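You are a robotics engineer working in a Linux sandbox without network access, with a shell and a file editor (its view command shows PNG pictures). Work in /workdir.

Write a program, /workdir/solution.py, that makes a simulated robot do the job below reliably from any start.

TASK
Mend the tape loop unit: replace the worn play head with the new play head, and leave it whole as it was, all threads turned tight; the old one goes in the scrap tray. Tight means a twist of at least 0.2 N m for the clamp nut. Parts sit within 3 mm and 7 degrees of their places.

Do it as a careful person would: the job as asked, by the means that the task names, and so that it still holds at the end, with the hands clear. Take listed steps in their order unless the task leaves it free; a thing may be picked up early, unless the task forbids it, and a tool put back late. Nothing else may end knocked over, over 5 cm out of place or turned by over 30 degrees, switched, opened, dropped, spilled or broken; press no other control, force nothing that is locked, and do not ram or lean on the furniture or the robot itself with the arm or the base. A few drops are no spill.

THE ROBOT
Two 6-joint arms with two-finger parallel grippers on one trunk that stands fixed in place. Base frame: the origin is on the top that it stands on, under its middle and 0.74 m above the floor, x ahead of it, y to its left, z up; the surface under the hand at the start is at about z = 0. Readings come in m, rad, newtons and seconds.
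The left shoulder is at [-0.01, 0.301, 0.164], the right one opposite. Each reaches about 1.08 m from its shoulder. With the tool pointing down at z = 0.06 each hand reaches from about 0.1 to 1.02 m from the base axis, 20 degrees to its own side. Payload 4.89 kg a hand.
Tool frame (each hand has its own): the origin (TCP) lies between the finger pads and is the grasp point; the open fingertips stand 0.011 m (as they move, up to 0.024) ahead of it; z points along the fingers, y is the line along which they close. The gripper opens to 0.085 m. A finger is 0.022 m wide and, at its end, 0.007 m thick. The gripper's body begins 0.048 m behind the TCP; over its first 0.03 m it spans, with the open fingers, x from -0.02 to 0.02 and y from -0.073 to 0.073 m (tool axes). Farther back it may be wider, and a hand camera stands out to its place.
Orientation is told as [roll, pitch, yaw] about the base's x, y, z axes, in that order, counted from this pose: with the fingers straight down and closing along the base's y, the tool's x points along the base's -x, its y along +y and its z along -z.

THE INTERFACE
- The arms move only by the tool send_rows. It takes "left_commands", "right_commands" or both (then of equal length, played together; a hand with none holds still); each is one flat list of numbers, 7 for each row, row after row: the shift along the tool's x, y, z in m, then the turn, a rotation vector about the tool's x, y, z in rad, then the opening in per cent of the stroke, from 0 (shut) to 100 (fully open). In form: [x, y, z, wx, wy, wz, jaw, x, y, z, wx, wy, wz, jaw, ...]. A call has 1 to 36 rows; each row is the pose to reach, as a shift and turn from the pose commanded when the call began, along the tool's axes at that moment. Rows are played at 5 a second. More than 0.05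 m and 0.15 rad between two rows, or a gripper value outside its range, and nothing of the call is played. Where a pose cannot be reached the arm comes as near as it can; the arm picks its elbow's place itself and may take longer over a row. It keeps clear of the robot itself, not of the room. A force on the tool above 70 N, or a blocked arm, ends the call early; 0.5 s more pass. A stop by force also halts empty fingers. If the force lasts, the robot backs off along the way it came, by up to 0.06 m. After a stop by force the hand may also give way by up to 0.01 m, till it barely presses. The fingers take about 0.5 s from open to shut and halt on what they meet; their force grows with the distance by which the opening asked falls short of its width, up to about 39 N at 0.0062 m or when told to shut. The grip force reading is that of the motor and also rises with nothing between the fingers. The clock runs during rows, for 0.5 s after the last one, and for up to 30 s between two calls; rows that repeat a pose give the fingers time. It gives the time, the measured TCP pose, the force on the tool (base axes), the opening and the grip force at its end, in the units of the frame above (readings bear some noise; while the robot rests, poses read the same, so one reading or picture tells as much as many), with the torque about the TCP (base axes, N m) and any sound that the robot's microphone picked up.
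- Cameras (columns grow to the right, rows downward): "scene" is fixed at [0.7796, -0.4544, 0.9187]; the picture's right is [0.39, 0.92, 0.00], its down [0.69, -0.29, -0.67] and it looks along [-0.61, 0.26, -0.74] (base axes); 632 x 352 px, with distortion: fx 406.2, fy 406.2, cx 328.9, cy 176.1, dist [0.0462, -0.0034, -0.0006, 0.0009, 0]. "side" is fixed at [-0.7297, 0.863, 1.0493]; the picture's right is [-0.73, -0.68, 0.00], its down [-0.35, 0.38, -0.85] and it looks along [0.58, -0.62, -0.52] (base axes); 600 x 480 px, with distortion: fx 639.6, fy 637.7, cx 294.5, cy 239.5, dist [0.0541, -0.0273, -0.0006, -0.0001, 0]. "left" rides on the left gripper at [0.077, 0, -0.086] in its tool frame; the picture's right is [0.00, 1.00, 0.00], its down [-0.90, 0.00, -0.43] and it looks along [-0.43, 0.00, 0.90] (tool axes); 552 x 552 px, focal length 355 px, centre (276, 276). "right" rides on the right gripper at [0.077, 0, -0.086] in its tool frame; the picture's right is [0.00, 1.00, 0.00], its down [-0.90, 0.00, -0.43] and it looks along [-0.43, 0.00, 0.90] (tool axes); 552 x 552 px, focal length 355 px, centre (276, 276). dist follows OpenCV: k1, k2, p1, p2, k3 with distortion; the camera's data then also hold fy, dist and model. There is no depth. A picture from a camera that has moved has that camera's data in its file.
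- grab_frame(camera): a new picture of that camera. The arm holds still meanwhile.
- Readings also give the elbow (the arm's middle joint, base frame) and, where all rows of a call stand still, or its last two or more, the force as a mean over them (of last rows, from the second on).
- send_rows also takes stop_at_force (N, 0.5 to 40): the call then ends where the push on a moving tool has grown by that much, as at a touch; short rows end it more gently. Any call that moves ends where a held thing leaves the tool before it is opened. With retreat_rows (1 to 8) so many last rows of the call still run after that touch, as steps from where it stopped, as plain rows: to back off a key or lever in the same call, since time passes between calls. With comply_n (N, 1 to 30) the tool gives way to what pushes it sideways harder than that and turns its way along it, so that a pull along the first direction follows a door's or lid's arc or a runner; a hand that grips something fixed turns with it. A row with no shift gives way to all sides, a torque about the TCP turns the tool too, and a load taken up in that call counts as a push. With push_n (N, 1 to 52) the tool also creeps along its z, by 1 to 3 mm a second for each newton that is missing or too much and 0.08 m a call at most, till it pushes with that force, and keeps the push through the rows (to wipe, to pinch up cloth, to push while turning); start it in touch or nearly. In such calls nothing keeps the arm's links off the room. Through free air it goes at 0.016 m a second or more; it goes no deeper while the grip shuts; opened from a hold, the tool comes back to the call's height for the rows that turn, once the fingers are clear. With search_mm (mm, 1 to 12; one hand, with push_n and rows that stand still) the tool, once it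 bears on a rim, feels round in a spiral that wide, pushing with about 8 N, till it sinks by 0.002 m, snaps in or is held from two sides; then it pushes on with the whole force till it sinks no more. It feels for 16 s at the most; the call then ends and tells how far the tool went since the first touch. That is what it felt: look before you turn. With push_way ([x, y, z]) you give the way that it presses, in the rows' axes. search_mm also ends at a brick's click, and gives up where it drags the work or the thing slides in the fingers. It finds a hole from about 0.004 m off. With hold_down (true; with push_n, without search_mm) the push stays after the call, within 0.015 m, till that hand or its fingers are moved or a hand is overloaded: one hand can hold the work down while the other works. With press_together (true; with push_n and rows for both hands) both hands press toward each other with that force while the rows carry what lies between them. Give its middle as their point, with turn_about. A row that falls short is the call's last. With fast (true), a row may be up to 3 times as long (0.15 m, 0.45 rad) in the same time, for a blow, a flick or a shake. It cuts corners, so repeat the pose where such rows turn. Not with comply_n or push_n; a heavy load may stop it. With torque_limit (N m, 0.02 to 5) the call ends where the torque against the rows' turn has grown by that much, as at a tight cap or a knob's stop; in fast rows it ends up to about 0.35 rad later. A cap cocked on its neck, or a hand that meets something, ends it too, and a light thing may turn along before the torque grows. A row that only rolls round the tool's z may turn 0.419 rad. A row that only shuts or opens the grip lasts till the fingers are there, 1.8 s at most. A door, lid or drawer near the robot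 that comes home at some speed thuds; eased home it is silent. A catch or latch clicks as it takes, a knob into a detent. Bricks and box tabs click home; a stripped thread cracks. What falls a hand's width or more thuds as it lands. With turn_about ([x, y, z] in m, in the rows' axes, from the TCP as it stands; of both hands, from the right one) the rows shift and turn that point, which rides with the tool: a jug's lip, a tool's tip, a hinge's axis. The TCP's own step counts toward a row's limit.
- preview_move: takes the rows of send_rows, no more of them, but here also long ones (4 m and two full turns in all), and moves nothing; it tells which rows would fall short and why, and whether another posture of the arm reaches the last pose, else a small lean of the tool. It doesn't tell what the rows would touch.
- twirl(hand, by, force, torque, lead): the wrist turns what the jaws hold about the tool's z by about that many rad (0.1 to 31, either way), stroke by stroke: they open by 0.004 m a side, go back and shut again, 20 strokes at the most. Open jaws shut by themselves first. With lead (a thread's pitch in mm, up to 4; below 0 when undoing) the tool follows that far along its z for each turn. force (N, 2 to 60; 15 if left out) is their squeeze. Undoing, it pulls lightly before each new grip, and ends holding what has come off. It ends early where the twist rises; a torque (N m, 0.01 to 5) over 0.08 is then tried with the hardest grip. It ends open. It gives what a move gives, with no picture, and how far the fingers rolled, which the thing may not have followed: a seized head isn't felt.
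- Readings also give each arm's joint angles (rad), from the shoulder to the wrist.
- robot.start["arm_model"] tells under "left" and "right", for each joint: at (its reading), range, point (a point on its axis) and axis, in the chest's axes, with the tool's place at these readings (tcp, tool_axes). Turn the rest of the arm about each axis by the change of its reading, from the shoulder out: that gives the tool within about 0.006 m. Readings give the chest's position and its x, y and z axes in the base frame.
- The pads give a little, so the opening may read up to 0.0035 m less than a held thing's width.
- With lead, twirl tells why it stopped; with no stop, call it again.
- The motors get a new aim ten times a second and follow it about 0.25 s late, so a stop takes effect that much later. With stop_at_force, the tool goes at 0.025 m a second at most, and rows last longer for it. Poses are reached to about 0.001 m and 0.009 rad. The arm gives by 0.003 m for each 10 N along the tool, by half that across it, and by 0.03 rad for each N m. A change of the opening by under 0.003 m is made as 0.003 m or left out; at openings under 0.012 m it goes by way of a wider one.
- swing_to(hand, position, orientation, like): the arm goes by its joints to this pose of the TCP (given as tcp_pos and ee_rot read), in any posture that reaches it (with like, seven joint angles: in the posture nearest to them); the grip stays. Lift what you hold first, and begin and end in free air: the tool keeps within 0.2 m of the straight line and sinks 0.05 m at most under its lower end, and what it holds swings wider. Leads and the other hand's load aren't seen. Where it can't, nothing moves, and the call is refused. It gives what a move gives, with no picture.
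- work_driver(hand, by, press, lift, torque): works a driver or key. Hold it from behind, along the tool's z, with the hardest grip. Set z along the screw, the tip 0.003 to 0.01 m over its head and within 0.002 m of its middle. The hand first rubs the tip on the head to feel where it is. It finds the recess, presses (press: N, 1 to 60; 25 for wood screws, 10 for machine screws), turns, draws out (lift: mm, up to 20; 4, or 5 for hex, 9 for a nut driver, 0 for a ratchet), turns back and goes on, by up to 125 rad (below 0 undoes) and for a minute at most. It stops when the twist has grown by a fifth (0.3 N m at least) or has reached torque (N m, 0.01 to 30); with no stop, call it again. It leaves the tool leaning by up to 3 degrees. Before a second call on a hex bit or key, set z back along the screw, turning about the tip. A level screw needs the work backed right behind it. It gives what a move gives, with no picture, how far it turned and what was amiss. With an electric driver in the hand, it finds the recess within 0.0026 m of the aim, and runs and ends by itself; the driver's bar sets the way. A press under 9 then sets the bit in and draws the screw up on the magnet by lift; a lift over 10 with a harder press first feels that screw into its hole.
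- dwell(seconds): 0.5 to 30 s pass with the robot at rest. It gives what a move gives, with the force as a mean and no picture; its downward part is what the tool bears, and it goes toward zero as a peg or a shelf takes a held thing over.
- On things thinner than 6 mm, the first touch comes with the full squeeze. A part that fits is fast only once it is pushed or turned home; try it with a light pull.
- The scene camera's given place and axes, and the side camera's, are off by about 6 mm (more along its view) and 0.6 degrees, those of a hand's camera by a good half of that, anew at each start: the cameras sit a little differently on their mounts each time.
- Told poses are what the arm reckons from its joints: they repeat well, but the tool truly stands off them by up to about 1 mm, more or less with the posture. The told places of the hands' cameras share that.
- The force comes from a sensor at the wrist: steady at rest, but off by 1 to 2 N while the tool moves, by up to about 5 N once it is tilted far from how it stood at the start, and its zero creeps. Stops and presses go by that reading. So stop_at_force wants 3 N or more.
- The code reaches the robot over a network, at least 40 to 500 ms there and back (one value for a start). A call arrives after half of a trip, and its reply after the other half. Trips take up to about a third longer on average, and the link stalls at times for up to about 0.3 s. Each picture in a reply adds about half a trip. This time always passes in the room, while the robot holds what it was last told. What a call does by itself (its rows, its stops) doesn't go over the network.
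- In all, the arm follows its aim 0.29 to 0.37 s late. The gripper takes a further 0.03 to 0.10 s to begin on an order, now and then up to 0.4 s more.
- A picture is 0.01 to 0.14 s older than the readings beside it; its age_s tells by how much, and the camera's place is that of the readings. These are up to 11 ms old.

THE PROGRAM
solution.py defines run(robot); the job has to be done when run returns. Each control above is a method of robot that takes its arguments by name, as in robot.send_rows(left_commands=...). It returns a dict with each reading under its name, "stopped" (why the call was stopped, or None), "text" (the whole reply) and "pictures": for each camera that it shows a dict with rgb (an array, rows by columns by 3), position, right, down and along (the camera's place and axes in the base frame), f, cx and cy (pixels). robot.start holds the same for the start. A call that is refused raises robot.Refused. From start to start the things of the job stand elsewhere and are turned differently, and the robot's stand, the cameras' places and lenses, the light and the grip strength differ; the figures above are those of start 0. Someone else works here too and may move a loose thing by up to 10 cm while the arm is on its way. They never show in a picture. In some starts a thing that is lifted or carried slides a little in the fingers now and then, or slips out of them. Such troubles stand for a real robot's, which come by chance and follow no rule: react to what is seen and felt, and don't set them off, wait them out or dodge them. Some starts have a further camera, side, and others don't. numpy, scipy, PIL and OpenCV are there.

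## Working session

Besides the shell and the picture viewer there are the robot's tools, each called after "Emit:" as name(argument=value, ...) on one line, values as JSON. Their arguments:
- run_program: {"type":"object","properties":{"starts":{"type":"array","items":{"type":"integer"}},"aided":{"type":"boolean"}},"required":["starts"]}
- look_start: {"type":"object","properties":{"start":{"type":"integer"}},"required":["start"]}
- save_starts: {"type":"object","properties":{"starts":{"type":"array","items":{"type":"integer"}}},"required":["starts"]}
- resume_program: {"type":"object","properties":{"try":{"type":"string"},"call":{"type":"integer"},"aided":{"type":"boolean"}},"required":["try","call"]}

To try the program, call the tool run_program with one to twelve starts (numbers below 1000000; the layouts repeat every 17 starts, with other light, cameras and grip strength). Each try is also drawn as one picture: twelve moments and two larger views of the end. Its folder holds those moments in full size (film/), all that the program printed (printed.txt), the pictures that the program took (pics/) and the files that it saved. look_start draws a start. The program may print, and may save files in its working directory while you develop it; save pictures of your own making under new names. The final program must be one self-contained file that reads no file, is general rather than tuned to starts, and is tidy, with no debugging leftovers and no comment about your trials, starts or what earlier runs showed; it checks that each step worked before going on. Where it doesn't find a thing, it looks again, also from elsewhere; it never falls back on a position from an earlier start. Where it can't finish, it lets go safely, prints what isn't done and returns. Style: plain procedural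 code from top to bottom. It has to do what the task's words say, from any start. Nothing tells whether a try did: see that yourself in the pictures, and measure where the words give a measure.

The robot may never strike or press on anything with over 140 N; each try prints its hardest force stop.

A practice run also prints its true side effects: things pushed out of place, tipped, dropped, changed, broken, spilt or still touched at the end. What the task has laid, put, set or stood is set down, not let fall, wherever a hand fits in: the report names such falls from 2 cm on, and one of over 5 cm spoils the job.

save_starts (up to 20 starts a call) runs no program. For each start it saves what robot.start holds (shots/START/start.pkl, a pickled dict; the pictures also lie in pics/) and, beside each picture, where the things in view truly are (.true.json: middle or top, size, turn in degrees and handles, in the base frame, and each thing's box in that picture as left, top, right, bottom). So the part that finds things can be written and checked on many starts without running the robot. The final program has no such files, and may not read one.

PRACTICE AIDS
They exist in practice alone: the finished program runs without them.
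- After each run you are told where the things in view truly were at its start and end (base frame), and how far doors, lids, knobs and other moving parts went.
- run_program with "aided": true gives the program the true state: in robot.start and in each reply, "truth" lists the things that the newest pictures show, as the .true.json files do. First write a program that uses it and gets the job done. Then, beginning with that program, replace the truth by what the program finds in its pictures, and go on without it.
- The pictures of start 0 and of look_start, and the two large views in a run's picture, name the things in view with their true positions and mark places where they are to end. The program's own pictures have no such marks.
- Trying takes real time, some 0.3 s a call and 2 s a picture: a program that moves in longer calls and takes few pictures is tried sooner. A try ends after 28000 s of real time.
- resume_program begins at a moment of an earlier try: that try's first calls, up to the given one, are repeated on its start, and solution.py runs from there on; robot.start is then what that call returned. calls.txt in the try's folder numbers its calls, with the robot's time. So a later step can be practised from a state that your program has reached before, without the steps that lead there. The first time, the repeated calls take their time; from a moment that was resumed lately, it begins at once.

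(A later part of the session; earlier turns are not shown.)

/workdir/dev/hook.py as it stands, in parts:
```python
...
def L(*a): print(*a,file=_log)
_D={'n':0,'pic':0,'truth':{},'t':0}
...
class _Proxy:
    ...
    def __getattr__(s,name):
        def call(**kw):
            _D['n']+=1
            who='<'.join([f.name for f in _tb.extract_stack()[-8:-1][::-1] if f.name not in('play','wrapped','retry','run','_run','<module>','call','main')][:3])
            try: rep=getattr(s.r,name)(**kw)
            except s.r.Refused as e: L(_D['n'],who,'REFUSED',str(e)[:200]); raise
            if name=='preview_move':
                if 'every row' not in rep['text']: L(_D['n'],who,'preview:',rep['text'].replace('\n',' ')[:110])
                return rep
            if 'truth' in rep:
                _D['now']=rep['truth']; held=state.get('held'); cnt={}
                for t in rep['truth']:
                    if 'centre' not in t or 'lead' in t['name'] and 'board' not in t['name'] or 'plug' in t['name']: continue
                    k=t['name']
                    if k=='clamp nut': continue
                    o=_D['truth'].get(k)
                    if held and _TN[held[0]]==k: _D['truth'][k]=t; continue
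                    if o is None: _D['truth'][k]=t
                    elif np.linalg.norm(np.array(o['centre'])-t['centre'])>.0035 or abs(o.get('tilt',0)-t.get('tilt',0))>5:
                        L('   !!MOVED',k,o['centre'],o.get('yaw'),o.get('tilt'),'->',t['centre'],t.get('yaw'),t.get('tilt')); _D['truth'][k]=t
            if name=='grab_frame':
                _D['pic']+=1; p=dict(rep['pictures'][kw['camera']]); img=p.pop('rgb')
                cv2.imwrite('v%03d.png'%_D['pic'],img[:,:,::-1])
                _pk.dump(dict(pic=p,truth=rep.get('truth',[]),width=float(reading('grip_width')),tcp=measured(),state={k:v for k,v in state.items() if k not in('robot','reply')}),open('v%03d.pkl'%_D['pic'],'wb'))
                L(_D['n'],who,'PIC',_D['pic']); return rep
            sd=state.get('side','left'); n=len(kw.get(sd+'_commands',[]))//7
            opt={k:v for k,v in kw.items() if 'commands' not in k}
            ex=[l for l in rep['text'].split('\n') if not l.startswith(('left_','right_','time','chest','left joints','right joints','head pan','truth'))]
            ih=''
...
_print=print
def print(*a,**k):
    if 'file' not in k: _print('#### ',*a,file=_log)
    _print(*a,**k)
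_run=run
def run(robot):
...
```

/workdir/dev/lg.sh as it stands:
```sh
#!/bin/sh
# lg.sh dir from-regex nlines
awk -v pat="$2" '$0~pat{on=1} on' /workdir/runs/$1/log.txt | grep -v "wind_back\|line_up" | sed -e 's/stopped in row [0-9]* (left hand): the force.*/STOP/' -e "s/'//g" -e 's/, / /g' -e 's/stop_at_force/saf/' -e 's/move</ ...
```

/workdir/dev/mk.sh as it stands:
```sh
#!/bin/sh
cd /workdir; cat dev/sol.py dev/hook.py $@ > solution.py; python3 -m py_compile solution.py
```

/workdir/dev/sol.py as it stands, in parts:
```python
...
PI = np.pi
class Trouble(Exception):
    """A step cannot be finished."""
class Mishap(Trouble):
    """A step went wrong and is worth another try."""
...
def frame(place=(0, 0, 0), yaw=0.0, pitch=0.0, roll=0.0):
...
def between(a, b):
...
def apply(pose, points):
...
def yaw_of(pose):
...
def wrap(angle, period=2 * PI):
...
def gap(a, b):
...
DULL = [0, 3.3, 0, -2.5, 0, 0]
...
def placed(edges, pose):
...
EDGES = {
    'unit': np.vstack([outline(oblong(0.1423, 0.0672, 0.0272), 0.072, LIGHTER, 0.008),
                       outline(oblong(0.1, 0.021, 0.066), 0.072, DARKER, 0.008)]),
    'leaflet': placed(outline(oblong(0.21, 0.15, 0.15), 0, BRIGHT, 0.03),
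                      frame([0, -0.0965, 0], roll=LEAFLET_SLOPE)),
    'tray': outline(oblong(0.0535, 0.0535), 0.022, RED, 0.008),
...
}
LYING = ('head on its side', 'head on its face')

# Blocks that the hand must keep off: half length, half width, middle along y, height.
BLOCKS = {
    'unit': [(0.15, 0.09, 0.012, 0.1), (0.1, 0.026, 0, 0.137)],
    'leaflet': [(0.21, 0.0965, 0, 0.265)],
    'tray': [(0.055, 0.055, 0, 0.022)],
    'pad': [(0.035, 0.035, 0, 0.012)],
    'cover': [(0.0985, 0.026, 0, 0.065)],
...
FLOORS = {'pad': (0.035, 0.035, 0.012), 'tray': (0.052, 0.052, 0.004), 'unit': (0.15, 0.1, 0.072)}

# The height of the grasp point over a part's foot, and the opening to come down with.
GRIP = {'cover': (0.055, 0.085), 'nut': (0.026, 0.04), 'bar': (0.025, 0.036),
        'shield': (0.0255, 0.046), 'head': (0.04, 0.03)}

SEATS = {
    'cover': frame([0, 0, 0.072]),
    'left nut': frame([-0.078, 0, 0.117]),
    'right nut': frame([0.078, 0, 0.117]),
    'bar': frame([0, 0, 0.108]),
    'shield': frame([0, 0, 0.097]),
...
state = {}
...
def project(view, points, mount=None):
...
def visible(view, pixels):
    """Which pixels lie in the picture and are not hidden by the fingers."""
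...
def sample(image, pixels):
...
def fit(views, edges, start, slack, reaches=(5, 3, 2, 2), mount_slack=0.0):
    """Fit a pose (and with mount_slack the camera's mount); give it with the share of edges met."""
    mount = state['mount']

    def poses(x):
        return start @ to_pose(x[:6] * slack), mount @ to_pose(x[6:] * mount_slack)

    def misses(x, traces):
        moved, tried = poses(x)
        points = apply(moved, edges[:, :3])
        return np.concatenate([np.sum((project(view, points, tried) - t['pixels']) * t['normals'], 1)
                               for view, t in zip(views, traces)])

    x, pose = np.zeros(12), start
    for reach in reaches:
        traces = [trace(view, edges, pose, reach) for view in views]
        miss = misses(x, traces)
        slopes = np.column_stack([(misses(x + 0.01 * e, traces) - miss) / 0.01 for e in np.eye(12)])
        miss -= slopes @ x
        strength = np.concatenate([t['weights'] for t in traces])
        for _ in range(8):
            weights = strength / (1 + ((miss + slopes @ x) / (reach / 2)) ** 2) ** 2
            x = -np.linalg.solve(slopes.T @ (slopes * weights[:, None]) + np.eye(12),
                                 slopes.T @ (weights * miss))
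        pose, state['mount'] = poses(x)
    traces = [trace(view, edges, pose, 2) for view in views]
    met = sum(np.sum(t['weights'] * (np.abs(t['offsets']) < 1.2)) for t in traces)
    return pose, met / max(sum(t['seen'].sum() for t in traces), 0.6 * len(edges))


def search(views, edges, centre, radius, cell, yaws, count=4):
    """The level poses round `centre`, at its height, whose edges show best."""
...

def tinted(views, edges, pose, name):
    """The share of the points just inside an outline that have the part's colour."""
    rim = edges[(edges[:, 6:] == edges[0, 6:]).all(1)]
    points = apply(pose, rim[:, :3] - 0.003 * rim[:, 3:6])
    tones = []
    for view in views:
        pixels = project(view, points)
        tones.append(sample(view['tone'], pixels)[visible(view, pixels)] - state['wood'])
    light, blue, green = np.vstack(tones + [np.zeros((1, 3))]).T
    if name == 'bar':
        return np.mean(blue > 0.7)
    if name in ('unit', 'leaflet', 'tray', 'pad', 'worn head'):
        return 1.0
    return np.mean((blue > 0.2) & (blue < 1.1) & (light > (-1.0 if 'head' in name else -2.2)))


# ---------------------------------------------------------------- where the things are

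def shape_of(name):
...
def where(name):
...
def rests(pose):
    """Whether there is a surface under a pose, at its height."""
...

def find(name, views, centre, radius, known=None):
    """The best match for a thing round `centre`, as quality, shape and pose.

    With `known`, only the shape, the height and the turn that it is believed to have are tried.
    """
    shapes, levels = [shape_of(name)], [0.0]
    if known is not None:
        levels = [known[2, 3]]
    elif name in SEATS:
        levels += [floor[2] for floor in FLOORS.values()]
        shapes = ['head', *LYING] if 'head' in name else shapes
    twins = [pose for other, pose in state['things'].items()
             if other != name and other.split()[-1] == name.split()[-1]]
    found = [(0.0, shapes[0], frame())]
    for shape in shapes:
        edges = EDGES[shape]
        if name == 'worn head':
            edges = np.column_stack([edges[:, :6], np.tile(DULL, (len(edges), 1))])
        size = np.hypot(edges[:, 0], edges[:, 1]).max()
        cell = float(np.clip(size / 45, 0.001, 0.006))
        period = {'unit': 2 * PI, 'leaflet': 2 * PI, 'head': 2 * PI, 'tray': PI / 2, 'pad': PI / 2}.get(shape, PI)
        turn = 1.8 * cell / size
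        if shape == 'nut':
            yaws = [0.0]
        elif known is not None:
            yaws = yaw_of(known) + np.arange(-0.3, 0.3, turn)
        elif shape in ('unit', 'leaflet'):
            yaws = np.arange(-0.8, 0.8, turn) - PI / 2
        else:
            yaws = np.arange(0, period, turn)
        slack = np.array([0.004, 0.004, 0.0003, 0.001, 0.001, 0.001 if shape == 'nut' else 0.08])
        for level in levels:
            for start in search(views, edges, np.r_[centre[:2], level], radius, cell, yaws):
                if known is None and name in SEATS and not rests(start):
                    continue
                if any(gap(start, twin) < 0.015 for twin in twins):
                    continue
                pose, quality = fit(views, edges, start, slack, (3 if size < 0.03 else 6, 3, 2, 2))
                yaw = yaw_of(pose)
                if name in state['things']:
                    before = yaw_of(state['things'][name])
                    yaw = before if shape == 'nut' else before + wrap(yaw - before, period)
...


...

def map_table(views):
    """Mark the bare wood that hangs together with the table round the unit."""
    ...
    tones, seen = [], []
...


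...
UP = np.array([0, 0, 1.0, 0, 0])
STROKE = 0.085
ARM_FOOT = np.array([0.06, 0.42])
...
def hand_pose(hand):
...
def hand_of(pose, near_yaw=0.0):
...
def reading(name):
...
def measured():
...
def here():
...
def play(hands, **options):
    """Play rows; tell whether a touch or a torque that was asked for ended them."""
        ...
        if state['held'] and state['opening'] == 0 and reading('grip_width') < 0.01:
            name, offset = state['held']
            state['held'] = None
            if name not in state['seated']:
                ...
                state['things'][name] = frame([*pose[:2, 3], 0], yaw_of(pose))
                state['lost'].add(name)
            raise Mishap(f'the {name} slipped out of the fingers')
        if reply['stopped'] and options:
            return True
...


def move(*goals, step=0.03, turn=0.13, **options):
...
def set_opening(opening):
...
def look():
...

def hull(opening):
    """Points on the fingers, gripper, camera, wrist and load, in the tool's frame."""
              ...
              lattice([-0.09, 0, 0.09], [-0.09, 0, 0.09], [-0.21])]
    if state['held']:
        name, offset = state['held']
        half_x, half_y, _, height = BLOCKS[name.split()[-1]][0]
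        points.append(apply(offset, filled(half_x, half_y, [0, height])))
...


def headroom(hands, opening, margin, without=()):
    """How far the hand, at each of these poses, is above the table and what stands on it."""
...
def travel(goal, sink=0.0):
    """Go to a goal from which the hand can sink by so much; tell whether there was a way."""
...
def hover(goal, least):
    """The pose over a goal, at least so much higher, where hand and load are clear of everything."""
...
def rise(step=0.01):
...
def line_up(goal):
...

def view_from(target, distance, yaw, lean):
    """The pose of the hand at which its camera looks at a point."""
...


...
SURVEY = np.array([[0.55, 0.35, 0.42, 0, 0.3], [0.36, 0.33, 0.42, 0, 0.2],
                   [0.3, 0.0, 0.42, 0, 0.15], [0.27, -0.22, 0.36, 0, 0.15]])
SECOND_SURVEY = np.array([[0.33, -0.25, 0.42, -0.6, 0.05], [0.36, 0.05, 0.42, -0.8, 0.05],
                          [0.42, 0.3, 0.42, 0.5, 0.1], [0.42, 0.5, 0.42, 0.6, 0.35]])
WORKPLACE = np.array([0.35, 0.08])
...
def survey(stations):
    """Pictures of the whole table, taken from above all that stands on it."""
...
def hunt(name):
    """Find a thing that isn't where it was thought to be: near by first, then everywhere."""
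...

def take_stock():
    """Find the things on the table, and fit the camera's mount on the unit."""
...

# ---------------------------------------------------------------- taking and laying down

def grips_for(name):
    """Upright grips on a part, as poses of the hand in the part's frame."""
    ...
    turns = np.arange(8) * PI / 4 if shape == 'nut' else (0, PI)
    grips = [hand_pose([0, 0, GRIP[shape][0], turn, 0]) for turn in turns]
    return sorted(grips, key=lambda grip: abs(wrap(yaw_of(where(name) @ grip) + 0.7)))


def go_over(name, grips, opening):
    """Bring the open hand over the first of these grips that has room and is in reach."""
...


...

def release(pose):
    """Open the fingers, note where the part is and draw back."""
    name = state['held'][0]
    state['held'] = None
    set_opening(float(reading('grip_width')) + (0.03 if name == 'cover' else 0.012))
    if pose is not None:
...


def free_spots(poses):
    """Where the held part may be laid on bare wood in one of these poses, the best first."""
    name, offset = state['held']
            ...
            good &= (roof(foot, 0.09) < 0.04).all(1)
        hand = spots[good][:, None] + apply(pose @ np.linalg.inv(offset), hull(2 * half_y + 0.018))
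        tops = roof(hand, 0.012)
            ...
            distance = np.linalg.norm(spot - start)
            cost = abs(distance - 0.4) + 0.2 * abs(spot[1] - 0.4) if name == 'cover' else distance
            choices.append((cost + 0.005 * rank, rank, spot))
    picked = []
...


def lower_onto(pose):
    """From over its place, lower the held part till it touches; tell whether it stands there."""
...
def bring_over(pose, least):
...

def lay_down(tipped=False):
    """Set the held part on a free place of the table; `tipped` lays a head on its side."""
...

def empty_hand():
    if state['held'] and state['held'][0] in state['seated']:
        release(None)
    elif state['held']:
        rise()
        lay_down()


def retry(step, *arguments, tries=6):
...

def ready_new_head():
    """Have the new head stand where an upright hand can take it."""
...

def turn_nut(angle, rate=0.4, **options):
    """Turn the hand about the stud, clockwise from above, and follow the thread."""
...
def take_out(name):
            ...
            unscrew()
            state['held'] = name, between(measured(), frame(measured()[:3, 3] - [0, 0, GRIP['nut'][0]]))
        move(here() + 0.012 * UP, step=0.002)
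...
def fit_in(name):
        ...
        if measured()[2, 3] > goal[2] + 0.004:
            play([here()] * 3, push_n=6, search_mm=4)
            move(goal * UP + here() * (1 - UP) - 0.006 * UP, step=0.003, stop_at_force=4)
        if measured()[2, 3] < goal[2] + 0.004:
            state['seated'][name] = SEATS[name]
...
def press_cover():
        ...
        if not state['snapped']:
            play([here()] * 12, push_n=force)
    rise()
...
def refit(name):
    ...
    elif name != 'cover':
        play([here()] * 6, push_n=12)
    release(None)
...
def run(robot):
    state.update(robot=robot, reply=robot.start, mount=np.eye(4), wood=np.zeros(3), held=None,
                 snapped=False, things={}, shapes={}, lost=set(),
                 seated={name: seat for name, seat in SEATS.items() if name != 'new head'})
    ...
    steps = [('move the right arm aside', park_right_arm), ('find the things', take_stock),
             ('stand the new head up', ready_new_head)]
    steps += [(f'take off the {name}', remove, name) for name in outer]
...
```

View /workdir/tmp/m.png

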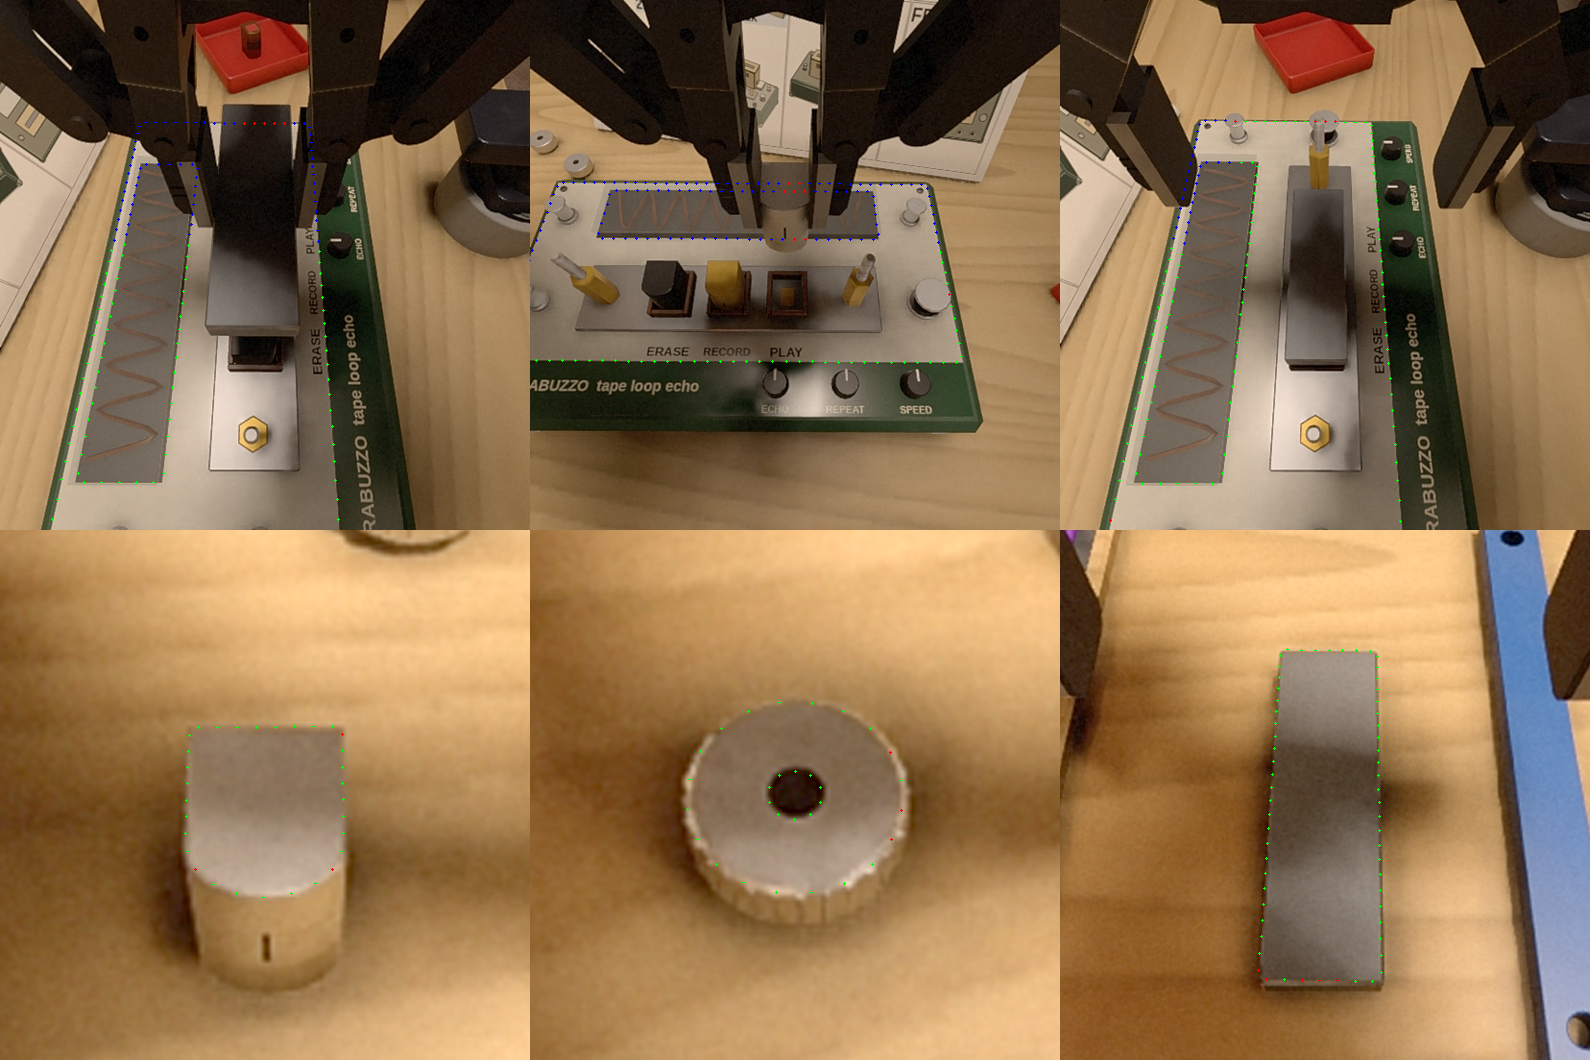

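```bash
cd /workdir; grep "FIND new head" runs/014_start7/log.txt | cut -c1-130; grep -h "heard" runs/014_*/log.txt | sed 's/.*heard/heard/' | sort | uniq -c; python3 - <<'E'
s=open('dev/sol.py').read()
def rep(a,b):
    global s
    assert s.count(a)==1,(s.count(a),a)
    s=s.replace(a,b)
def cut(a,b,new):
    global s
    i=s.index(a); j=s.index(b,i); s=s[:i]+new+s[j:]
rep("0.6 * len(edges))","min(50, 0.6 * len(edges)))")
rep("'head': (0.04, 0.03)}","'head': (0.041, 0.026)}")
cut("def tinted(","# ---------------------------------------------------------------- where",'''def tinted(views, edges, pose, name):
    """The share of the points just inside a part's outline that have its colour."""
    rim = edges[(edges[:, 6:] == edges[0, 6:]).all(1)]
    points = apply(pose, rim[:, :3] - 0.003 * rim[:, 3:6])
    tones = [np.zeros((1, 3))]
    for view in views:
        pixels = project(view, points)
        tones.append(sample(view['tone'], pixels)[visible(view, pixels)] - state['wood'])
    light, blue, _ = np.vstack(tones).T
    if name == 'bar':
        return np.mean(blue > 0.7)
    if name == 'worn head':
        return np.mean(light > -2.5)
    return np.mean((blue > 0.15) & (blue < 1.1) & (light > (-1.0 if name == 'new head' else -2.2)))


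''')
cut("def find(","def map_table",'''def find(name, views, centre, radius, known=None):
    """The best match for a thing round `centre`, as quality, shape and pose.

    With `known`, only the shape, the height and the turn that it is believed to have are tried.
    """
    astray = known is None and name in SEATS
    shapes = ['head', *LYING] if astray and 'head' in name else [shape_of(name)]
    levels = [0.0 if known is None else known[2, 3]] + [floor[2] for floor in FLOORS.values() if astray]
    twins = [pose for other, pose in state['things'].items()
             if other != name and other.split()[-1] == name.split()[-1]]
    found = [(0.0, shapes[0], frame())]
    for shape in shapes:
        edges = EDGES[shape]
        if name == 'worn head':
            edges = np.column_stack([edges[:, :6], np.tile(DULL, (len(edges), 1))])
        size = np.hypot(edges[:, 0], edges[:, 1]).max()
        cell = float(np.clip(size / 45, 0.001, 0.006))
        period = PERIODS.get(shape, PI)
        if shape == 'nut':
            yaws = [0.0]
        elif known is not None:
            yaws = yaw_of(known) + np.arange(-0.3, 0.3, 1.8 * cell / size)
        elif shape in ('unit', 'leaflet'):
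            yaws = np.arange(-0.8, 0.8, 1.8 * cell / size) - PI / 2
        else:
            yaws = np.arange(0, period, 1.8 * cell / size)
        starts = [start for level in levels
                  for start in search(views, edges, np.r_[centre[:2], level], radius, cell, yaws)
                  if (not astray or rests(start)) and all(gap(start, twin) > 0.015 for twin in twins)]
        slack = np.array([0.004, 0.004, 0.0003, 0.001, 0.001, 0.001 if shape == 'nut' else 0.08])
        for start in starts + [known] * (known is not None):
            pose, quality = fit(views, edges, start, slack, (3, 2, 2) if size < 0.03 else (10, 5, 3, 2, 2))
            quality = quality * (tinted(views, edges, pose, name) if astray else 1) + 0.03 * (start is known)
            yaw = yaw_of(pose)
            if name in state['things']:
                before = yaw_of(state['things'][name])
                yaw = before if shape == 'nut' else before + wrap(yaw - before, period)
            found.append((quality, shape, frame([*pose[:2, 3], start[2, 3]], yaw)))
    return max(found, key=lambda match: match[0])


def note(name, views, centre, radius, known=None, least=0.5):
    """Look for a thing in these views and, if it is there, remember its place."""
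    quality, shape, pose = find(name, views, centre, radius, known)
    if quality < least:
        return False
    if shape in LYING and shape_of(name) not in LYING:
        # A head that has toppled lies with its top away from where it stood.
        if (pose[:3, 3] - state['stood']) @ pose[:3, 0] < 0:
            pose = pose @ frame(yaw=PI)
    state['things'][name], state['shapes'][name] = pose, shape
    return True


''')
rep("LYING = ('head on its side', 'head on its face')\n","""LYING = ('head on its side', 'head on its face')
PERIODS = {'unit': 2 * PI, 'leaflet': 2 * PI, 'head': 2 * PI, 'tray': PI / 2, 'pad': PI / 2}
""")
rep("""                state['lost'].add(name)
            raise""","""                state['lost'].add(name)
                state['stood'] = pose[:3, 3]
            raise""")
cut("def take_stock():","# ---------------------------------------------------------------- taking",'''def calibrate(views):
    """Fit the unit, with its cover on, and the camera's mount to each other."""
    edges = np.vstack([EDGES['unit'], placed(EDGES['cover'], SEATS['cover'])])
    slack = np.array([0.01, 0.01, 0.0005, 0.001, 0.001, 0.05])
    mount_slack = np.array([0.003, 0.003, 0.005, 0.006, 0.006, 0.006])
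    state['mount'] = np.eye(4)
    unit, quality = fit(views, edges, where('unit'), slack, (12, 8, 5, 3, 2, 2), mount_slack)
    state['things']['unit'] = frame([*unit[:2, 3], 0], yaw_of(unit))
    return quality > 0.55


def take_stock():
    """Find the things on the table."""
    views = []
    for stations in (SURVEY, SECOND_SURVEY):
        views += survey(stations)
        if (note('unit', views, WORKPLACE, 0.45, least=0.15) and calibrate(views)
                and note('leaflet', views, WORKPLACE, 0.45, least=0.35)):
            break
    else:
        raise Mishap('the unit or its leaflet is not to be seen')
    unit, close = where('unit'), []
    for turn, along in ((PI, 0.03), (PI / 2, 0), (0, -0.03), (-PI / 2, 0)):
        if travel(view_from(apply(unit, np.array([along, 0, 0.085])), 0.25, yaw_of(unit) + turn, 0.1)):
            close.append(look())
    if len(close) < 2 or not calibrate(close):
        raise Mishap('the unit was not where it had been')
    map_table(views)
    note('tray', views, WORKPLACE, 0.5)
    if note('pad', views, WORKPLACE, 0.5):
        state['stood'] = where('pad')[:3, 3]
        if not note('new head', views, state['stood'], 0.15):
            state['things']['new head'] = where('pad')
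    if 'tray' not in state['things']:
        hunt('tray')
    hunt('new head')


def confirm(name):
    """Measure a thing anew from where the hand is. If it has gone, find it and answer False."""
    known = where(name)
    if not note(name, [look()], known[:3, 3], 0.02, known, least=0.45):
        hunt(name)
        return False
    if state['held'] and gap(known, where(name)) < 0.002:
        # A load hides much of the picture, so the measurement without it stands.
        state['things'][name] = known
    return True


''')
cut("def grips_for(","def release(",'''def upright_grips(name):
    """Grips from straight above, as poses of the hand in the part's frame, the handiest first."""
    shape = shape_of(name)
    if shape in LYING:
        return []
    turns = np.arange(8) * PI / 4 if shape == 'nut' else (0, PI)
    grips = [hand_pose([0, 0, GRIP[shape][0], turn, 0]) for turn in turns]
    return sorted(grips, key=lambda grip: abs(wrap(yaw_of(where(name) @ grip) + 0.7)))


def slanted_grip(turn, lean, tip_height=0.0, ahead=0.0, along=0.0):
    """A grip with the fingertips at this height, or as low as the table lets them go."""
    tip = [along - ahead * np.cos(turn), -ahead * np.sin(turn), max(tip_height, 0.003 + 0.011 * abs(np.sin(lean)))]
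    return hand_pose([*tip, turn, lean]) @ frame([0, 0, -0.024])


def awkward_grips(name):
    """Grips that only serve to move a part. A lying head stands once the slant is reversed."""
    shape = shape_of(name)
    if shape in LYING:
        slants = [(0, 0.87), (0, 0.79), (0, 0.96), (PI, -0.62), (0, 0), (PI, 0), (0, 0.4), (PI, 0.4), (PI, 0.8)]
        return [slanted_grip(turn, lean, along=-0.003) for turn, lean in slants]
    half_x, _, _, height = BLOCKS[shape][0]
    turns = np.arange(8) * PI / 4 if shape == 'nut' else (0, PI, PI / 2, -PI / 2) if shape == 'head' else (0, PI)
    ahead = 0.008 if height < 0.02 else 0.0
    return [slanted_grip(turn, lean, 0.7 * height * (height > 0.02), ahead * np.sign(lean), along)
            for along in ([0, half_x / 2, -half_x / 2] if half_x > 0.02 else [0])
            for lean in (0.35, 0.6, 0.8, -0.35, 0) for turn in turns]


def width_in(name, grip):
    half_x, half_y = BLOCKS[shape_of(name)][0][:2]
    return 2 * (half_y if abs(grip[1, 1]) > 0.7 else half_x)


def opening_for(name, grip):
    return GRIP['head'][1] if name in state['seated'] and 'head' in name else min(
        STROKE, width_in(name, grip) + (0.03 if name == 'cover' else 0.016))


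def go_over(name, grips):
    """Bring the open hand over the first of these grips that has room and is in reach."""
    for grip in grips:
        goal = hand_of(where(name) @ grip)
        if name in state['seated'] or headroom([goal], opening_for(name, grip), 0.004, [name])[0] > -0.001:
            over = hover(goal, 0.05)
            if travel(over, over[2] - goal[2]):
                return grip
    return None


def approach(name):
    """Bring the hand over an upright grip on a part; if there is none, move the part first."""
    for _ in range(8):
        if name in state['lost']:
            hunt(name)
        landmark = 'unit' if name in state['seated'] else name
        grip = go_over(name, upright_grips(name))
        if grip is not None:
            if confirm(landmark):
                return grip
            continue
        grip = None if name in state['seated'] else go_over(name, awkward_grips(name))
        if grip is None:
            raise Trouble(f'the hand cannot get at the {name}')
        if confirm(name):
            grasp(name, grip)
            rise()
            lay_down()
    raise Trouble(f'the {name} cannot be brought to hand')


def grasp(name, grip):
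    """From over a part, come down and shut the fingers on it."""
    pose, shape, opening = where(name), shape_of(name), opening_for(name, grip)
    goal = hand_of(pose @ grip, here()[3])
    state['opening'] = opening
    line_up(goal)
    if move(goal, step=0.005, stop_at_force=6) and measured()[2, 3] > goal[2] + 0.003:
        raise Mishap(f'the fingers met something on their way to the {name}')
    set_opening(0.0)
    if abs(reading('grip_width') - width_in(name, grip)) > (0.006 if shape in LYING else 0.003):
        set_opening(opening)
        if name not in state['seated']:
            state['lost'].add(name)
        raise Mishap(f'the fingers did not close on the {name}')
    # The fingers centre the part between them and square it to themselves.
    offset = np.linalg.inv(grip)
    offset[[0, 2], 3] = between(measured(), pose)[[0, 2], 3]
    if shape in LYING:
        offset = offset @ TIPPED
    state['held'] = name, offset
    state['things'].pop(name, None)
    state['shapes'].pop(name, None)


def take(name):
    grasp(name, approach(name))


''')
rep("LYING = (","TIPPED = frame([-0.015, 0, 0.01], pitch=PI / 2)\nLYING = (")
rep("(0.03 if name == 'cover' else 0.012))","(0.03 if name == 'cover' else 0.008 if pose is None else 0.014))")
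rep('''def free_spots(poses):
    """Where the held part may be laid on bare wood in one of these poses, the best first."""''','''def free_spots(poses, grips):
    """Where the held part may be laid on bare wood in one of these poses, with room for these grips."""''')
rep("""apply(pose @ np.linalg.inv(offset), hull(2 * half_y + 0.018))""","""np.vstack([apply(pose @ grip, hull(2 * half_y + 0.018, False)) for grip in grips])""")
rep("""    name, offset = state['held']
    spots = lattice""","""    name = state['held'][0]
    spots = lattice""")
rep("def hull(opening):","def hull(opening, loaded=True):")
rep("""    if state['held']:
        name, offset = state['held']
        half_x""","""    if state['held'] and loaded:
        name, offset = state['held']
        half_x""")
rep("""            cost = abs(distance - 0.4) + 0.2 * abs(spot[1] - 0.4) if name == 'cover' else distance
""","""            cost = abs(distance - 0.38) + 0.2 * abs(spot[1] - 0.4) if name == 'cover' else distance
            cost += 2 * max(0.0, 0.32 - np.linalg.norm(spot[:2] - ARM_FOOT))
""")
cut("def lay_down(","def empty_hand",'''def lay_down():
    """Set the held part on a free place of the table; a head that can't be stood up is laid flat."""
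    name, offset = state['held']
    grips, base = [np.linalg.inv(offset)], np.eye(4)
    tipped = not -0.85 < hand_of(grips[0])[4] < 1.0
    if tipped:
        base = TIPPED
        grips.append(between(TIPPED, slanted_grip(0, 0.87)))
    else:
        grips.append(hand_pose([0, 0, GRIP[name.split()[-1]][0], yaw_of(grips[0]), 0]))
    turn = 0.0 if tipped else yaw_of(grips[0])
    yaws = np.array([0, -1, 1, -2] if tipped else [0, -2, 2, 4, -1, 1, -3, 3]) * PI / 4
    for pose in free_spots([frame(yaw=yaw - turn) @ base for yaw in yaws], grips):
        if bring_over(pose, 0.025):
            if lower_onto(pose):
                release(pose @ np.linalg.inv(base))
                if 'head' in name:
                    state['shapes'][name] = LYING[0] if tipped else 'head'
                    state['stood'] = pose[:3, 3]
                    state['lost'].add(name)
                return
            rise()
    raise Trouble(f'there is no free place for the {name}')


''')
cut("def ready_new_head():","def turn_nut","")
rep("('stand the new head up', ready_new_head)","('stand the new head up', approach, 'new head')")
rep("""            play([here()] * 3, push_n=6, search_mm=4)
            move(goal * UP + here() * (1 - UP) - 0.006 * UP, step=0.003, stop_at_force=4)
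""","""            push(6, 3, search_mm=4)
""")
rep("def view_from(",'''def push(force, rows, **options):
    """Press along the fingers, then ease off again."""
    play([here()] * rows, push_n=force, **options)
    move(here() + 0.0003 * max(0.0, reading('force')[2] - 1.5) * UP)
    state['aim'] = measured()


def view_from(''')
rep("play([here()] * 12, push_n=force)","push(force, 12)")
rep("play([here()] * 6, push_n=12)","push(12, 6)")
rep("""    release(None)
    if name == 'cover':
        press_cover()
""","""    release(None)
    set_opening(STROKE)
    confirm('unit')
    if name == 'cover':
        press_cover()
""")
rep("things={}, shapes={},","stood=np.zeros(3), things={}, shapes={},")
rep("""'cover': (0.055, 0.085), 'nut': (0.026, 0.04), 'bar': (0.025, 0.036),
        'shield': (0.0255, 0.046), 'head': (0.041, 0.026)}""","""'cover': 0.055, 'nut': 0.026, 'bar': 0.0255, 'shield': 0.0255, 'head': 0.041}""")
rep("foot, and the opening to come down with.","foot.")
s=s.replace("GRIP[shape][0]","GRIP[shape]").replace("GRIP[name.split()[-1]][0]","GRIP[name.split()[-1]]").replace("GRIP['nut'][0]","GRIP['nut']")
cut("def opening_for(","def go_over",'''def opening_for(name, grip):
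    spare = 0.03 if name == 'cover' else 0.008 if 'head' in name and name in state['seated'] else 0.016
    return width_in(name, grip) + spare


''')
open('dev/sol.py','w').write(s)
h=open('dev/hook.py').read()
h=h.replace("""                    if k=='clamp nut': continue
""","""                    if k=='clamp nut':
                        old=_D.get('nuts',[])
                        if len(old)==2 and not(held and 'nut' in held[0]) and min(np.linalg.norm(np.array(o)-t['centre']) for o in old)>.0035: L('   !!MOVED nut',old,'->',t['centre'],t.get('tilt'))
                        continue
""").replace("""            if name=='grab_frame':""","""                _D['nuts']=[t['centre'] for t in rep['truth'] if t['name']=='clamp nut']
            if name=='grab_frame':""")
h=h.replace("""if 'every row' not in rep['text']: L(_D['n'],who,'preview:',rep['text'].replace('\\n',' ')[:110])""","""if 'every row' not in rep['text']: L(_D['n'],'preview:',rep['text'].replace('\\n',' ')[27:100])""")
h=h.replace("""    _print(*a,**k)
_run""","""    if 'file' in k or str(a[0]).startswith(('Stopped','The hand')): _print(str(a[0])[:110] if 'file' not in k else ' '.join(map(str,a)),**k)
_run""")
open('dev/hook.py','w').write(h)
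E
dev/mk.sh; python3 -m pyflakes dev/sol.py 2>&1 | head
```

```text
   FIND new head r 0.15 q 0.98 head on its side [273.0, 406.4, 0.0] 163.3 ERR [-0.0, 3.4] 8.3 tilt 90 1.6s
   FIND new head r 0.12 q 0.66 head on its side [273.7, 406.3, 0.0] -16.0 ERR [0.7, 3.3] 9.0 tilt 90 0.7s
   FIND new head r 0.02 q 0.58 head on its side [273.7, 406.4, 0.0] -16.1 ERR [0.7, 3.4] 8.9 tilt 90 0.0s
   FIND new head r 0.12 q 0.72 head on its face [321.6, 369.7, 0.0] -90.5 ERR [0.6, -0.3] 1.5 tilt 90 0.8s
   FIND new head r 0.02 q 0.76 head on its face [322.4, 367.3, 0.0] -89.9 ERR [1.4, -2.7] 2.1 tilt 90 0.0s
   FIND new head r 0.12 q 0.98 head [319.6, 370.0, 0.0] 0.8 ERR [-0.4, -0.0] -0.2 tilt 0 0.7s
   FIND new head r 0.02 q 0.91 head [319.6, 369.7, 0.0] 0.4 ERR [-0.4, -0.3] -0.6 tilt 0 0.0s
      2 heard: pop
python3.13: No module named pyflakes
```

Emit:
run_program(starts=[0,2,8,11,1,13], aided=true)

```text
start 0: the program ran to its end; ended at 80 s after 60 calls; force stops 0; side effects: none; picture: runs/015_start0/film.png
truly, at the start (base frame, m): tape loop unit middle [0.196, -0.108, 0.066], turned -86.0 degrees; new play head middle [0.16, 0.183, 0.011], turned -86.0 degrees; head cover middle [0.184, -0.109, 0.105], turned -86.0 degrees; echo scrap top [0.24, -0.363, 0.004], turned -89.0 degrees; echo leaflet middle [0.463, -0.039, 0.133], turned -94.0 degrees; red kids t-shirt middle [0.452, -0.618, 0.044], its own corners (two of the hem, then the upper outer ends) [[0.446, -0.558, 0.01], [0.46, -0.619, 0.006], [0.349, -0.661, 0.005], [0.534, -0.571, 0.005]], the middle of its top edge [0.422, -0.663, 0.009], 16% lying open; merch bin middle [0.44, -0.613, 0.043], turned -90.0 degrees
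truly, at the end (base frame, m): tape loop unit middle [0.196, -0.108, 0.066], turned -86.0 degrees; new play head middle [0.144, 0.094, 0.009], turned -75.0 degrees; head cover middle [0.184, -0.109, 0.105], turned -86.0 degrees; echo scrap top [0.24, -0.363, 0.004], turned -89.0 degrees; purple mini lead middle [0.395, 0.407, 0.011]; red mini lead middle [0.395, 0.439, 0.011]; purple mini plug middle [0.242, 0.407, 0.014], turned 90.0 degrees; green mini lead middle [0.395, 0.471, 0.011]; left lead board middle [0.395, 0.455, 0.004], turned -90.0 degrees; red mini plug middle [0.242, 0.439, 0.014], turned 90.0 degrees; green mini plug middle [0.242, 0.471, 0.014], turned 90.0 degrees; orange mini lead middle [0.395, 0.503, 0.011]
Stopped, as the hand cannot get at the new head. Not done: stand the new head up; take off the cover; take off

start 2: the program ran to its end; ended at 64 s after 82 calls; force stops 0; side effects: none; picture: runs/015_start2/film.png
truly, at the start (base frame, m): tape loop unit middle [0.177, 0.099, 0.066], turned -92.0 degrees; new play head middle [0.196, 0.325, 0.027], turned -113.0 degrees; head cover middle [0.165, 0.099, 0.105], turned -92.0 degrees; echo scrap top [0.158, -0.247, 0.004], turned -104.0 degrees; echo leaflet middle [0.44, -0.031, 0.133], turned -77.0 degrees; purple mini plug middle [0.499, 0.557, 0.014], turned -90.0 degrees; red mini plug middle [0.499, 0.589, 0.014], turned -90.0 degrees; green mini plug middle [0.499, 0.621, 0.014], turned -90.0 degrees; orange mini plug middle [0.499, 0.653, 0.014], turned -90.0 degrees; purple mini lead middle [0.345, 0.557, 0.011]; red mini lead middle [0.345, 0.589, 0.011]; green mini lead middle [0.345, 0.621, 0.011]; left lead board middle [0.345, 0.605, 0.004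], turned -90.0 degrees; orange mini lead middle [0.345, 0.653, 0.011]
truly, at the end (base frame, m): tape loop unit middle [0.177, 0.099, 0.066], turned -92.0 degrees; new play head middle [0.196, 0.325, 0.027], turned -113.0 degrees; head cover middle [0.165, 0.099, 0.105], turned -92.0 degrees; echo scrap top [0.158, -0.247, 0.004], turned -104.0 degrees
Stopped, as the hand cannot get at the new head. Not done: stand the new head up; take off the cover; take off

start 8: the program ran to its end; ended at 1637 s after 937 calls; force stops 0; side effects: none; picture: runs/015_start8/film.png
truly, at the start (base frame, m): tape loop unit middle [0.164, 0.074, 0.066], turned -92.0 degrees; new play head middle [0.212, 0.44, 0.015], turned -89.0 degrees; head cover middle [0.152, 0.075, 0.105], turned -92.0 degrees; echo scrap top [0.242, -0.183, 0.004], turned -97.0 degrees; echo leaflet middle [0.469, 0.064, 0.133], turned -74.0 degrees; purple mini plug middle [0.549, 0.607, 0.014], turned -90.0 degrees; spare head pad middle [0.23, 0.39, 0.006], turned -90.0 degrees; purple mini lead middle [0.395, 0.607, 0.011]; red mini plug middle [0.549, 0.639, 0.014], turned -90.0 degrees; red mini lead middle [0.395, 0.639, 0.011]; green mini plug middle [0.549, 0.671, 0.014], turned -90.0 degrees; left lead board middle [0.395, 0.655, 0.004], turned -90.0 degrees
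truly, at the end (base frame, m): tape loop unit middle [0.163, 0.074, 0.066], turned -92.0 degrees; new play head middle [0.151, 0.038, 0.091], turned -92.0 degrees; head shield middle [0.151, 0.075, 0.103], turned -92.0 degrees; clamp bar middle [0.151, 0.074, 0.113], turned -92.0 degrees; clamp nut middle [0.154, 0.153, 0.124], turned -76.0 degrees; clamp nut middle [0.149, -0.003, 0.124], turned -150.0 degrees; head cover middle [0.62, 0.38, 0.033], turned -90.0 degrees; worn play head middle [0.24, -0.185, 0.019], turned -97.0 degrees; echo scrap top [0.242, -0.183, 0.004], turned -97.0 degrees; spare head pad middle [0.23, 0.39, 0.006], turned -90.0 degrees; echo leaflet middle [0.469, 0.064, 0.133], turned -74.0 degrees
Stopped, as the cover does not go into its seat, time after time. Not done: fit the cover.

start 11: the program ran to its end; ended at 869 s after 434 calls; force stops 0; side effects: none; picture: runs/015_start11/film.png
truly, at the start (base frame, m): tape loop unit middle [0.198, 0.034, 0.066], turned -89.0 degrees; new play head middle [0.29, 0.335, 0.011], turned 82.0 degrees; head cover middle [0.186, 0.033, 0.105], turned -89.0 degrees; echo scrap top [0.243, -0.311, 0.004], turned -115.0 degrees; echo leaflet middle [0.493, -0.051, 0.133], turned -107.0 degrees; red kids t-shirt middle [0.452, -0.518, 0.044], its own corners (two of the hem, then the upper outer ends) [[0.446, -0.458, 0.01], [0.46, -0.519, 0.006], [0.349, -0.561, 0.005], [0.534, -0.471, 0.005]], the middle of its top edge [0.422, -0.563, 0.009], 16% lying open; scrap tray middle [0.243, -0.311, 0.011], turned -115.0 degrees; purple mini plug middle [0.549, 0.507, 0.014], turned -90.0 degrees
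truly, at the end (base frame, m): tape loop unit middle [0.198, 0.034, 0.066], turned -89.0 degrees; erase head middle [0.185, 0.069, 0.091], turned -89.0 degrees; record head middle [0.186, 0.034, 0.091], turned -89.0 degrees; new play head middle [0.187, -0.003, 0.091], turned -89.0 degrees; head shield middle [0.186, 0.032, 0.103], turned -89.0 degrees; clamp bar middle [0.186, 0.034, 0.113], turned -89.0 degrees; clamp nut middle [0.184, 0.112, 0.124], turned -152.0 degrees; clamp nut middle [0.187, -0.044, 0.124], turned -70.0 degrees; head cover middle [0.461, 0.266, 0.026], turned -140.0 degrees; worn play head middle [0.242, -0.311, 0.019], turned -115.0 degrees; echo scrap top [0.243, -0.311, 0.004], turned -115.0 degrees; spare head pad middle [0.229, 0.337, 0.006], turned -96.0 degrees; purple mini lead middle [0.395, 0.507, 0.011]
Stopped, as the hand cannot get at the cover. Not done: fit the cover.

start 1: the program ran to its end; ended at 60 s after 43 calls; force stops 0; side effects: none; picture: runs/015_start1/film.png
truly, at the start (base frame, m): tape loop unit middle [0.216, 0.124, 0.066], turned -90.0 degrees; new play head middle [0.219, 0.33, 0.009], turned 7.0 degrees; head cover middle [0.204, 0.124, 0.105], turned -90.0 degrees; echo scrap top [0.205, -0.172, 0.004], turned -63.0 degrees; echo leaflet middle [0.469, 0.101, 0.133], turned -80.0 degrees; purple mini lead middle [0.395, 0.607, 0.011]; purple mini plug middle [0.549, 0.607, 0.014], turned -90.0 degrees; red mini lead middle [0.395, 0.639, 0.011]; red mini plug middle [0.549, 0.639, 0.014], turned -90.0 degrees; left lead board middle [0.395, 0.655, 0.004], turned -90.0 degrees; green mini lead middle [0.395, 0.671, 0.011]
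truly, at the end (base frame, m): tape loop unit middle [0.216, 0.124, 0.066], turned -90.0 degrees; new play head middle [0.219, 0.33, 0.009], turned 7.0 degrees; head cover middle [0.204, 0.124, 0.105], turned -90.0 degrees; echo scrap top [0.205, -0.172, 0.004], turned -63.0 degrees; echo leaflet middle [0.469, 0.101, 0.133], turned -80.0 degrees; spare head pad middle [0.216, 0.392, 0.006], turned -86.0 degrees
Stopped, as the hand cannot get at the new head. Not done: stand the new head up; take off the cover; take off

start 13: the program ran to its end; ended at 1304 s after 711 calls; force stops 0; side effects: none; picture: runs/015_start13/film.png
truly, at the start (base frame, m): tape loop unit middle [0.161, 0.075, 0.066], turned -85.0 degrees; new play head middle [0.2, 0.312, 0.027], turned -49.0 degrees; head cover middle [0.149, 0.074, 0.105], turned -85.0 degrees; echo scrap top [0.235, -0.214, 0.004], turned -69.0 degrees; purple mini plug middle [0.549, 0.557, 0.014], turned -90.0 degrees; red mini plug middle [0.549, 0.589, 0.014], turned -90.0 degrees; green mini plug middle [0.549, 0.621, 0.014], turned -90.0 degrees; orange mini plug middle [0.549, 0.653, 0.014], turned -90.0 degrees; echo leaflet middle [0.464, 0.12, 0.133], turned -99.0 degrees; purple mini lead middle [0.395, 0.557, 0.011]; red mini lead middle [0.395, 0.589, 0.011]; left lead board middle [0.395, 0.605, 0.004], turned -90.0 degrees; green mini lead middle [0.395, 0.621, 0.011]; orange mini lead middle [0.395, 0.653, 0.011]
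truly, at the end (base frame, m): tape loop unit middle [0.161, 0.075, 0.066], turned -85.0 degrees; new play head middle [0.152, 0.038, 0.091], turned -86.0 degrees; head shield middle [0.149, 0.074, 0.103], turned -86.0 degrees; clamp bar middle [0.149, 0.073, 0.113], turned -86.0 degrees; clamp nut middle [0.143, 0.152, 0.124], turned 176.0 degrees; clamp nut middle [0.155, -0.004, 0.124], turned -135.0 degrees; head cover middle [0.552, 0.421, 0.033], turned 0.0 degrees; worn play head middle [0.231, -0.214, 0.019], turned -69.0 degrees; echo scrap top [0.235, -0.214, 0.004], turned -69.0 degrees; echo leaflet middle [0.464, 0.12, 0.133], turned -99.0 degrees; spare head pad middle [0.23, 0.34, 0.006], turned -90.0 degrees
Stopped, as the unit is nowhere to be seen. Not done: fit the cover.
```

```bash
cd /workdir; for s in 0 2 8 11 1 13; do echo "== $s"; grep "####\|MOVED\|left the tool" runs/015_start$s/log.txt | cut -c1-150 | uniq -c | head -12; done; dev/lg.sh 015_start0 "STEP approach" 60 | grep -v "PIC\|preview" | tail -12;  dev/lg.sh 015_start2 "STEP approach" 60 | grep -v "PIC" | cut -d' ' -f2- | uniq -c | head -12;
```

```text
== 0
      1    !!MOVED new play head [0.16, 0.183, 0.011] -86.0 90 -> [0.144, 0.094, 0.009] -75.0 90
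      1 ####  Trying again, as the fingers did not close on the new head.
      1 ####  Stopped, as the hand cannot get at the new head. Not done: stand the new head up; take off the cover; take off the left nut; take off the right 
== 2
      1 ####  Stopped, as the hand cannot get at the new head. Not done: stand the new head up; take off the cover; take off the left nut; take off the right 
== 8
      6 ####  Trying again, as the cover does not go into its seat.
      1 ####  Stopped, as the cover does not go into its seat, time after time. Not done: fit the cover.
== 11
      1 418 t849 survey<hunt<confirm 9  [311.4, 62.1, 420.3] [0.16, -0.0] F [-0.1, -0.1, -0.4] T 0.02 w 0.0 IH [-209.0, 82.0, 263.0] y10 t123 heard: thud stop
      1 ####  Trying again, as the cover slipped out of the fingers.
      1    !!MOVED head cover [0.472, 0.145, 0.105] -170.0 123 -> [0.461, 0.266, 0.026] -140.0 90
      1 ####  Stopped, as the hand cannot get at the cover. Not done: fit the cover.
== 1
      1 ####  Stopped, as the hand cannot get at the new head. Not done: stand the new head up; take off the cover; take off the left nut; take off the right 
== 13
      3 ####  Trying again, as the cover does not go into its seat.
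      1 ####  Stopped, as the unit is nowhere to be seen. Not done: fit the cover.
48 t62 grasp<approach 11 {saf: 6} [164.4 184.4 26.5] [-0 -3.08] F [-0.3 0.1 0.1] T 0.01 w 33.6  
49 t63 set_opening<grasp<approach 1  [164.4 184.4 26.4] [-0 -3.08] F [-0.2 0.1 0.3] T 0.02 w 0  
50 t64 set_opening<grasp<approach 1  [164.4 184.4 26.4] [-0 -3.08] F [-0.3 0 -0.1] T 0.02 w 34  
####  Trying again as the fingers did not close on the new head.
51 t66 rise 4  [164.4 184.6 65.7] [-0 -3.08] F [-0.7 -0.1 -0.4] T -0.01 w 34  
53 t72 travel<look_at<hunt 22  [158.9 185.7 143.3] [0.2 -0.6] F [-0.3 -0.1 -1] T -0.02 w 85.2  
56 t74 travel<look_at<hunt 8  [158.7 183.9 142.9] [0.2 0.1] F [0.3 -0.1 0] T 0.02 w 85.2  
   FIND new head r 0.13 q 0.78 head on its face [143.7 99 0] -166.1 ERR [-0.3 5] -1.1 tilt 90 0.9s
####  Stopped as the hand cannot get at the new head. Not done: stand the new head up; take off the cover; take off the left nut; take off the right nut; take off the bar
58 t76 rise<let_go 1  [159.3 183.7 142.8] [0.2 0.1] F [0.2 -0.4 -0.5] T 0 w 85.2  
60 t80 travel<let_go<_run_code 12  [359.3 329.9 419.5] [0.2 0] F [-0.1 -0.1 -0.5] T 0.02 w 85.2  
==== END t 79.9 mount [0.1 0 1.9 -2.5 -2.8 1.8]
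      1 STEP approach new head t 49
      1 preview:  row 3 4 5 6 7 8 9 (row 3: the arm would meet the robots body; sho
      1 preview:  row 7 8 9 (row 7: the arm would meet the robots body; short by 0.017 
      1 preview:  row 12 13 14 15 (row 12: the arm would meet the robots body; short b
      1 preview:  row 4 5 6 7 8 9 10 11 12 13 14 15 16 17 18 19 20 21 22
      1 preview:  row 18 19 20 21 22 23 24 25 (row 18: the arm would meet the robot
      1 preview:  row 20 21 22 23 24 25 (row 20: the arm would meet the robots body;
      1 preview:  row 4 5 6 7 8 9 10 11 12 13 14 15 16 17 18 19 20 21 22
      1 preview:  row 15 16 17 18 19 20 21 22 23 24 25 (row 15: the arm would me
      1 preview:  row 17 18 19 20 21 22 23 24 25 (row 17: the arm would meet the r
      1 preview:  row 5 6 7 8 9 10 11 12 13 (row 5: the arm would meet the robots
      1 preview:  row 9 10 11 12 13 (row 9: the arm would meet the robots body; short
```

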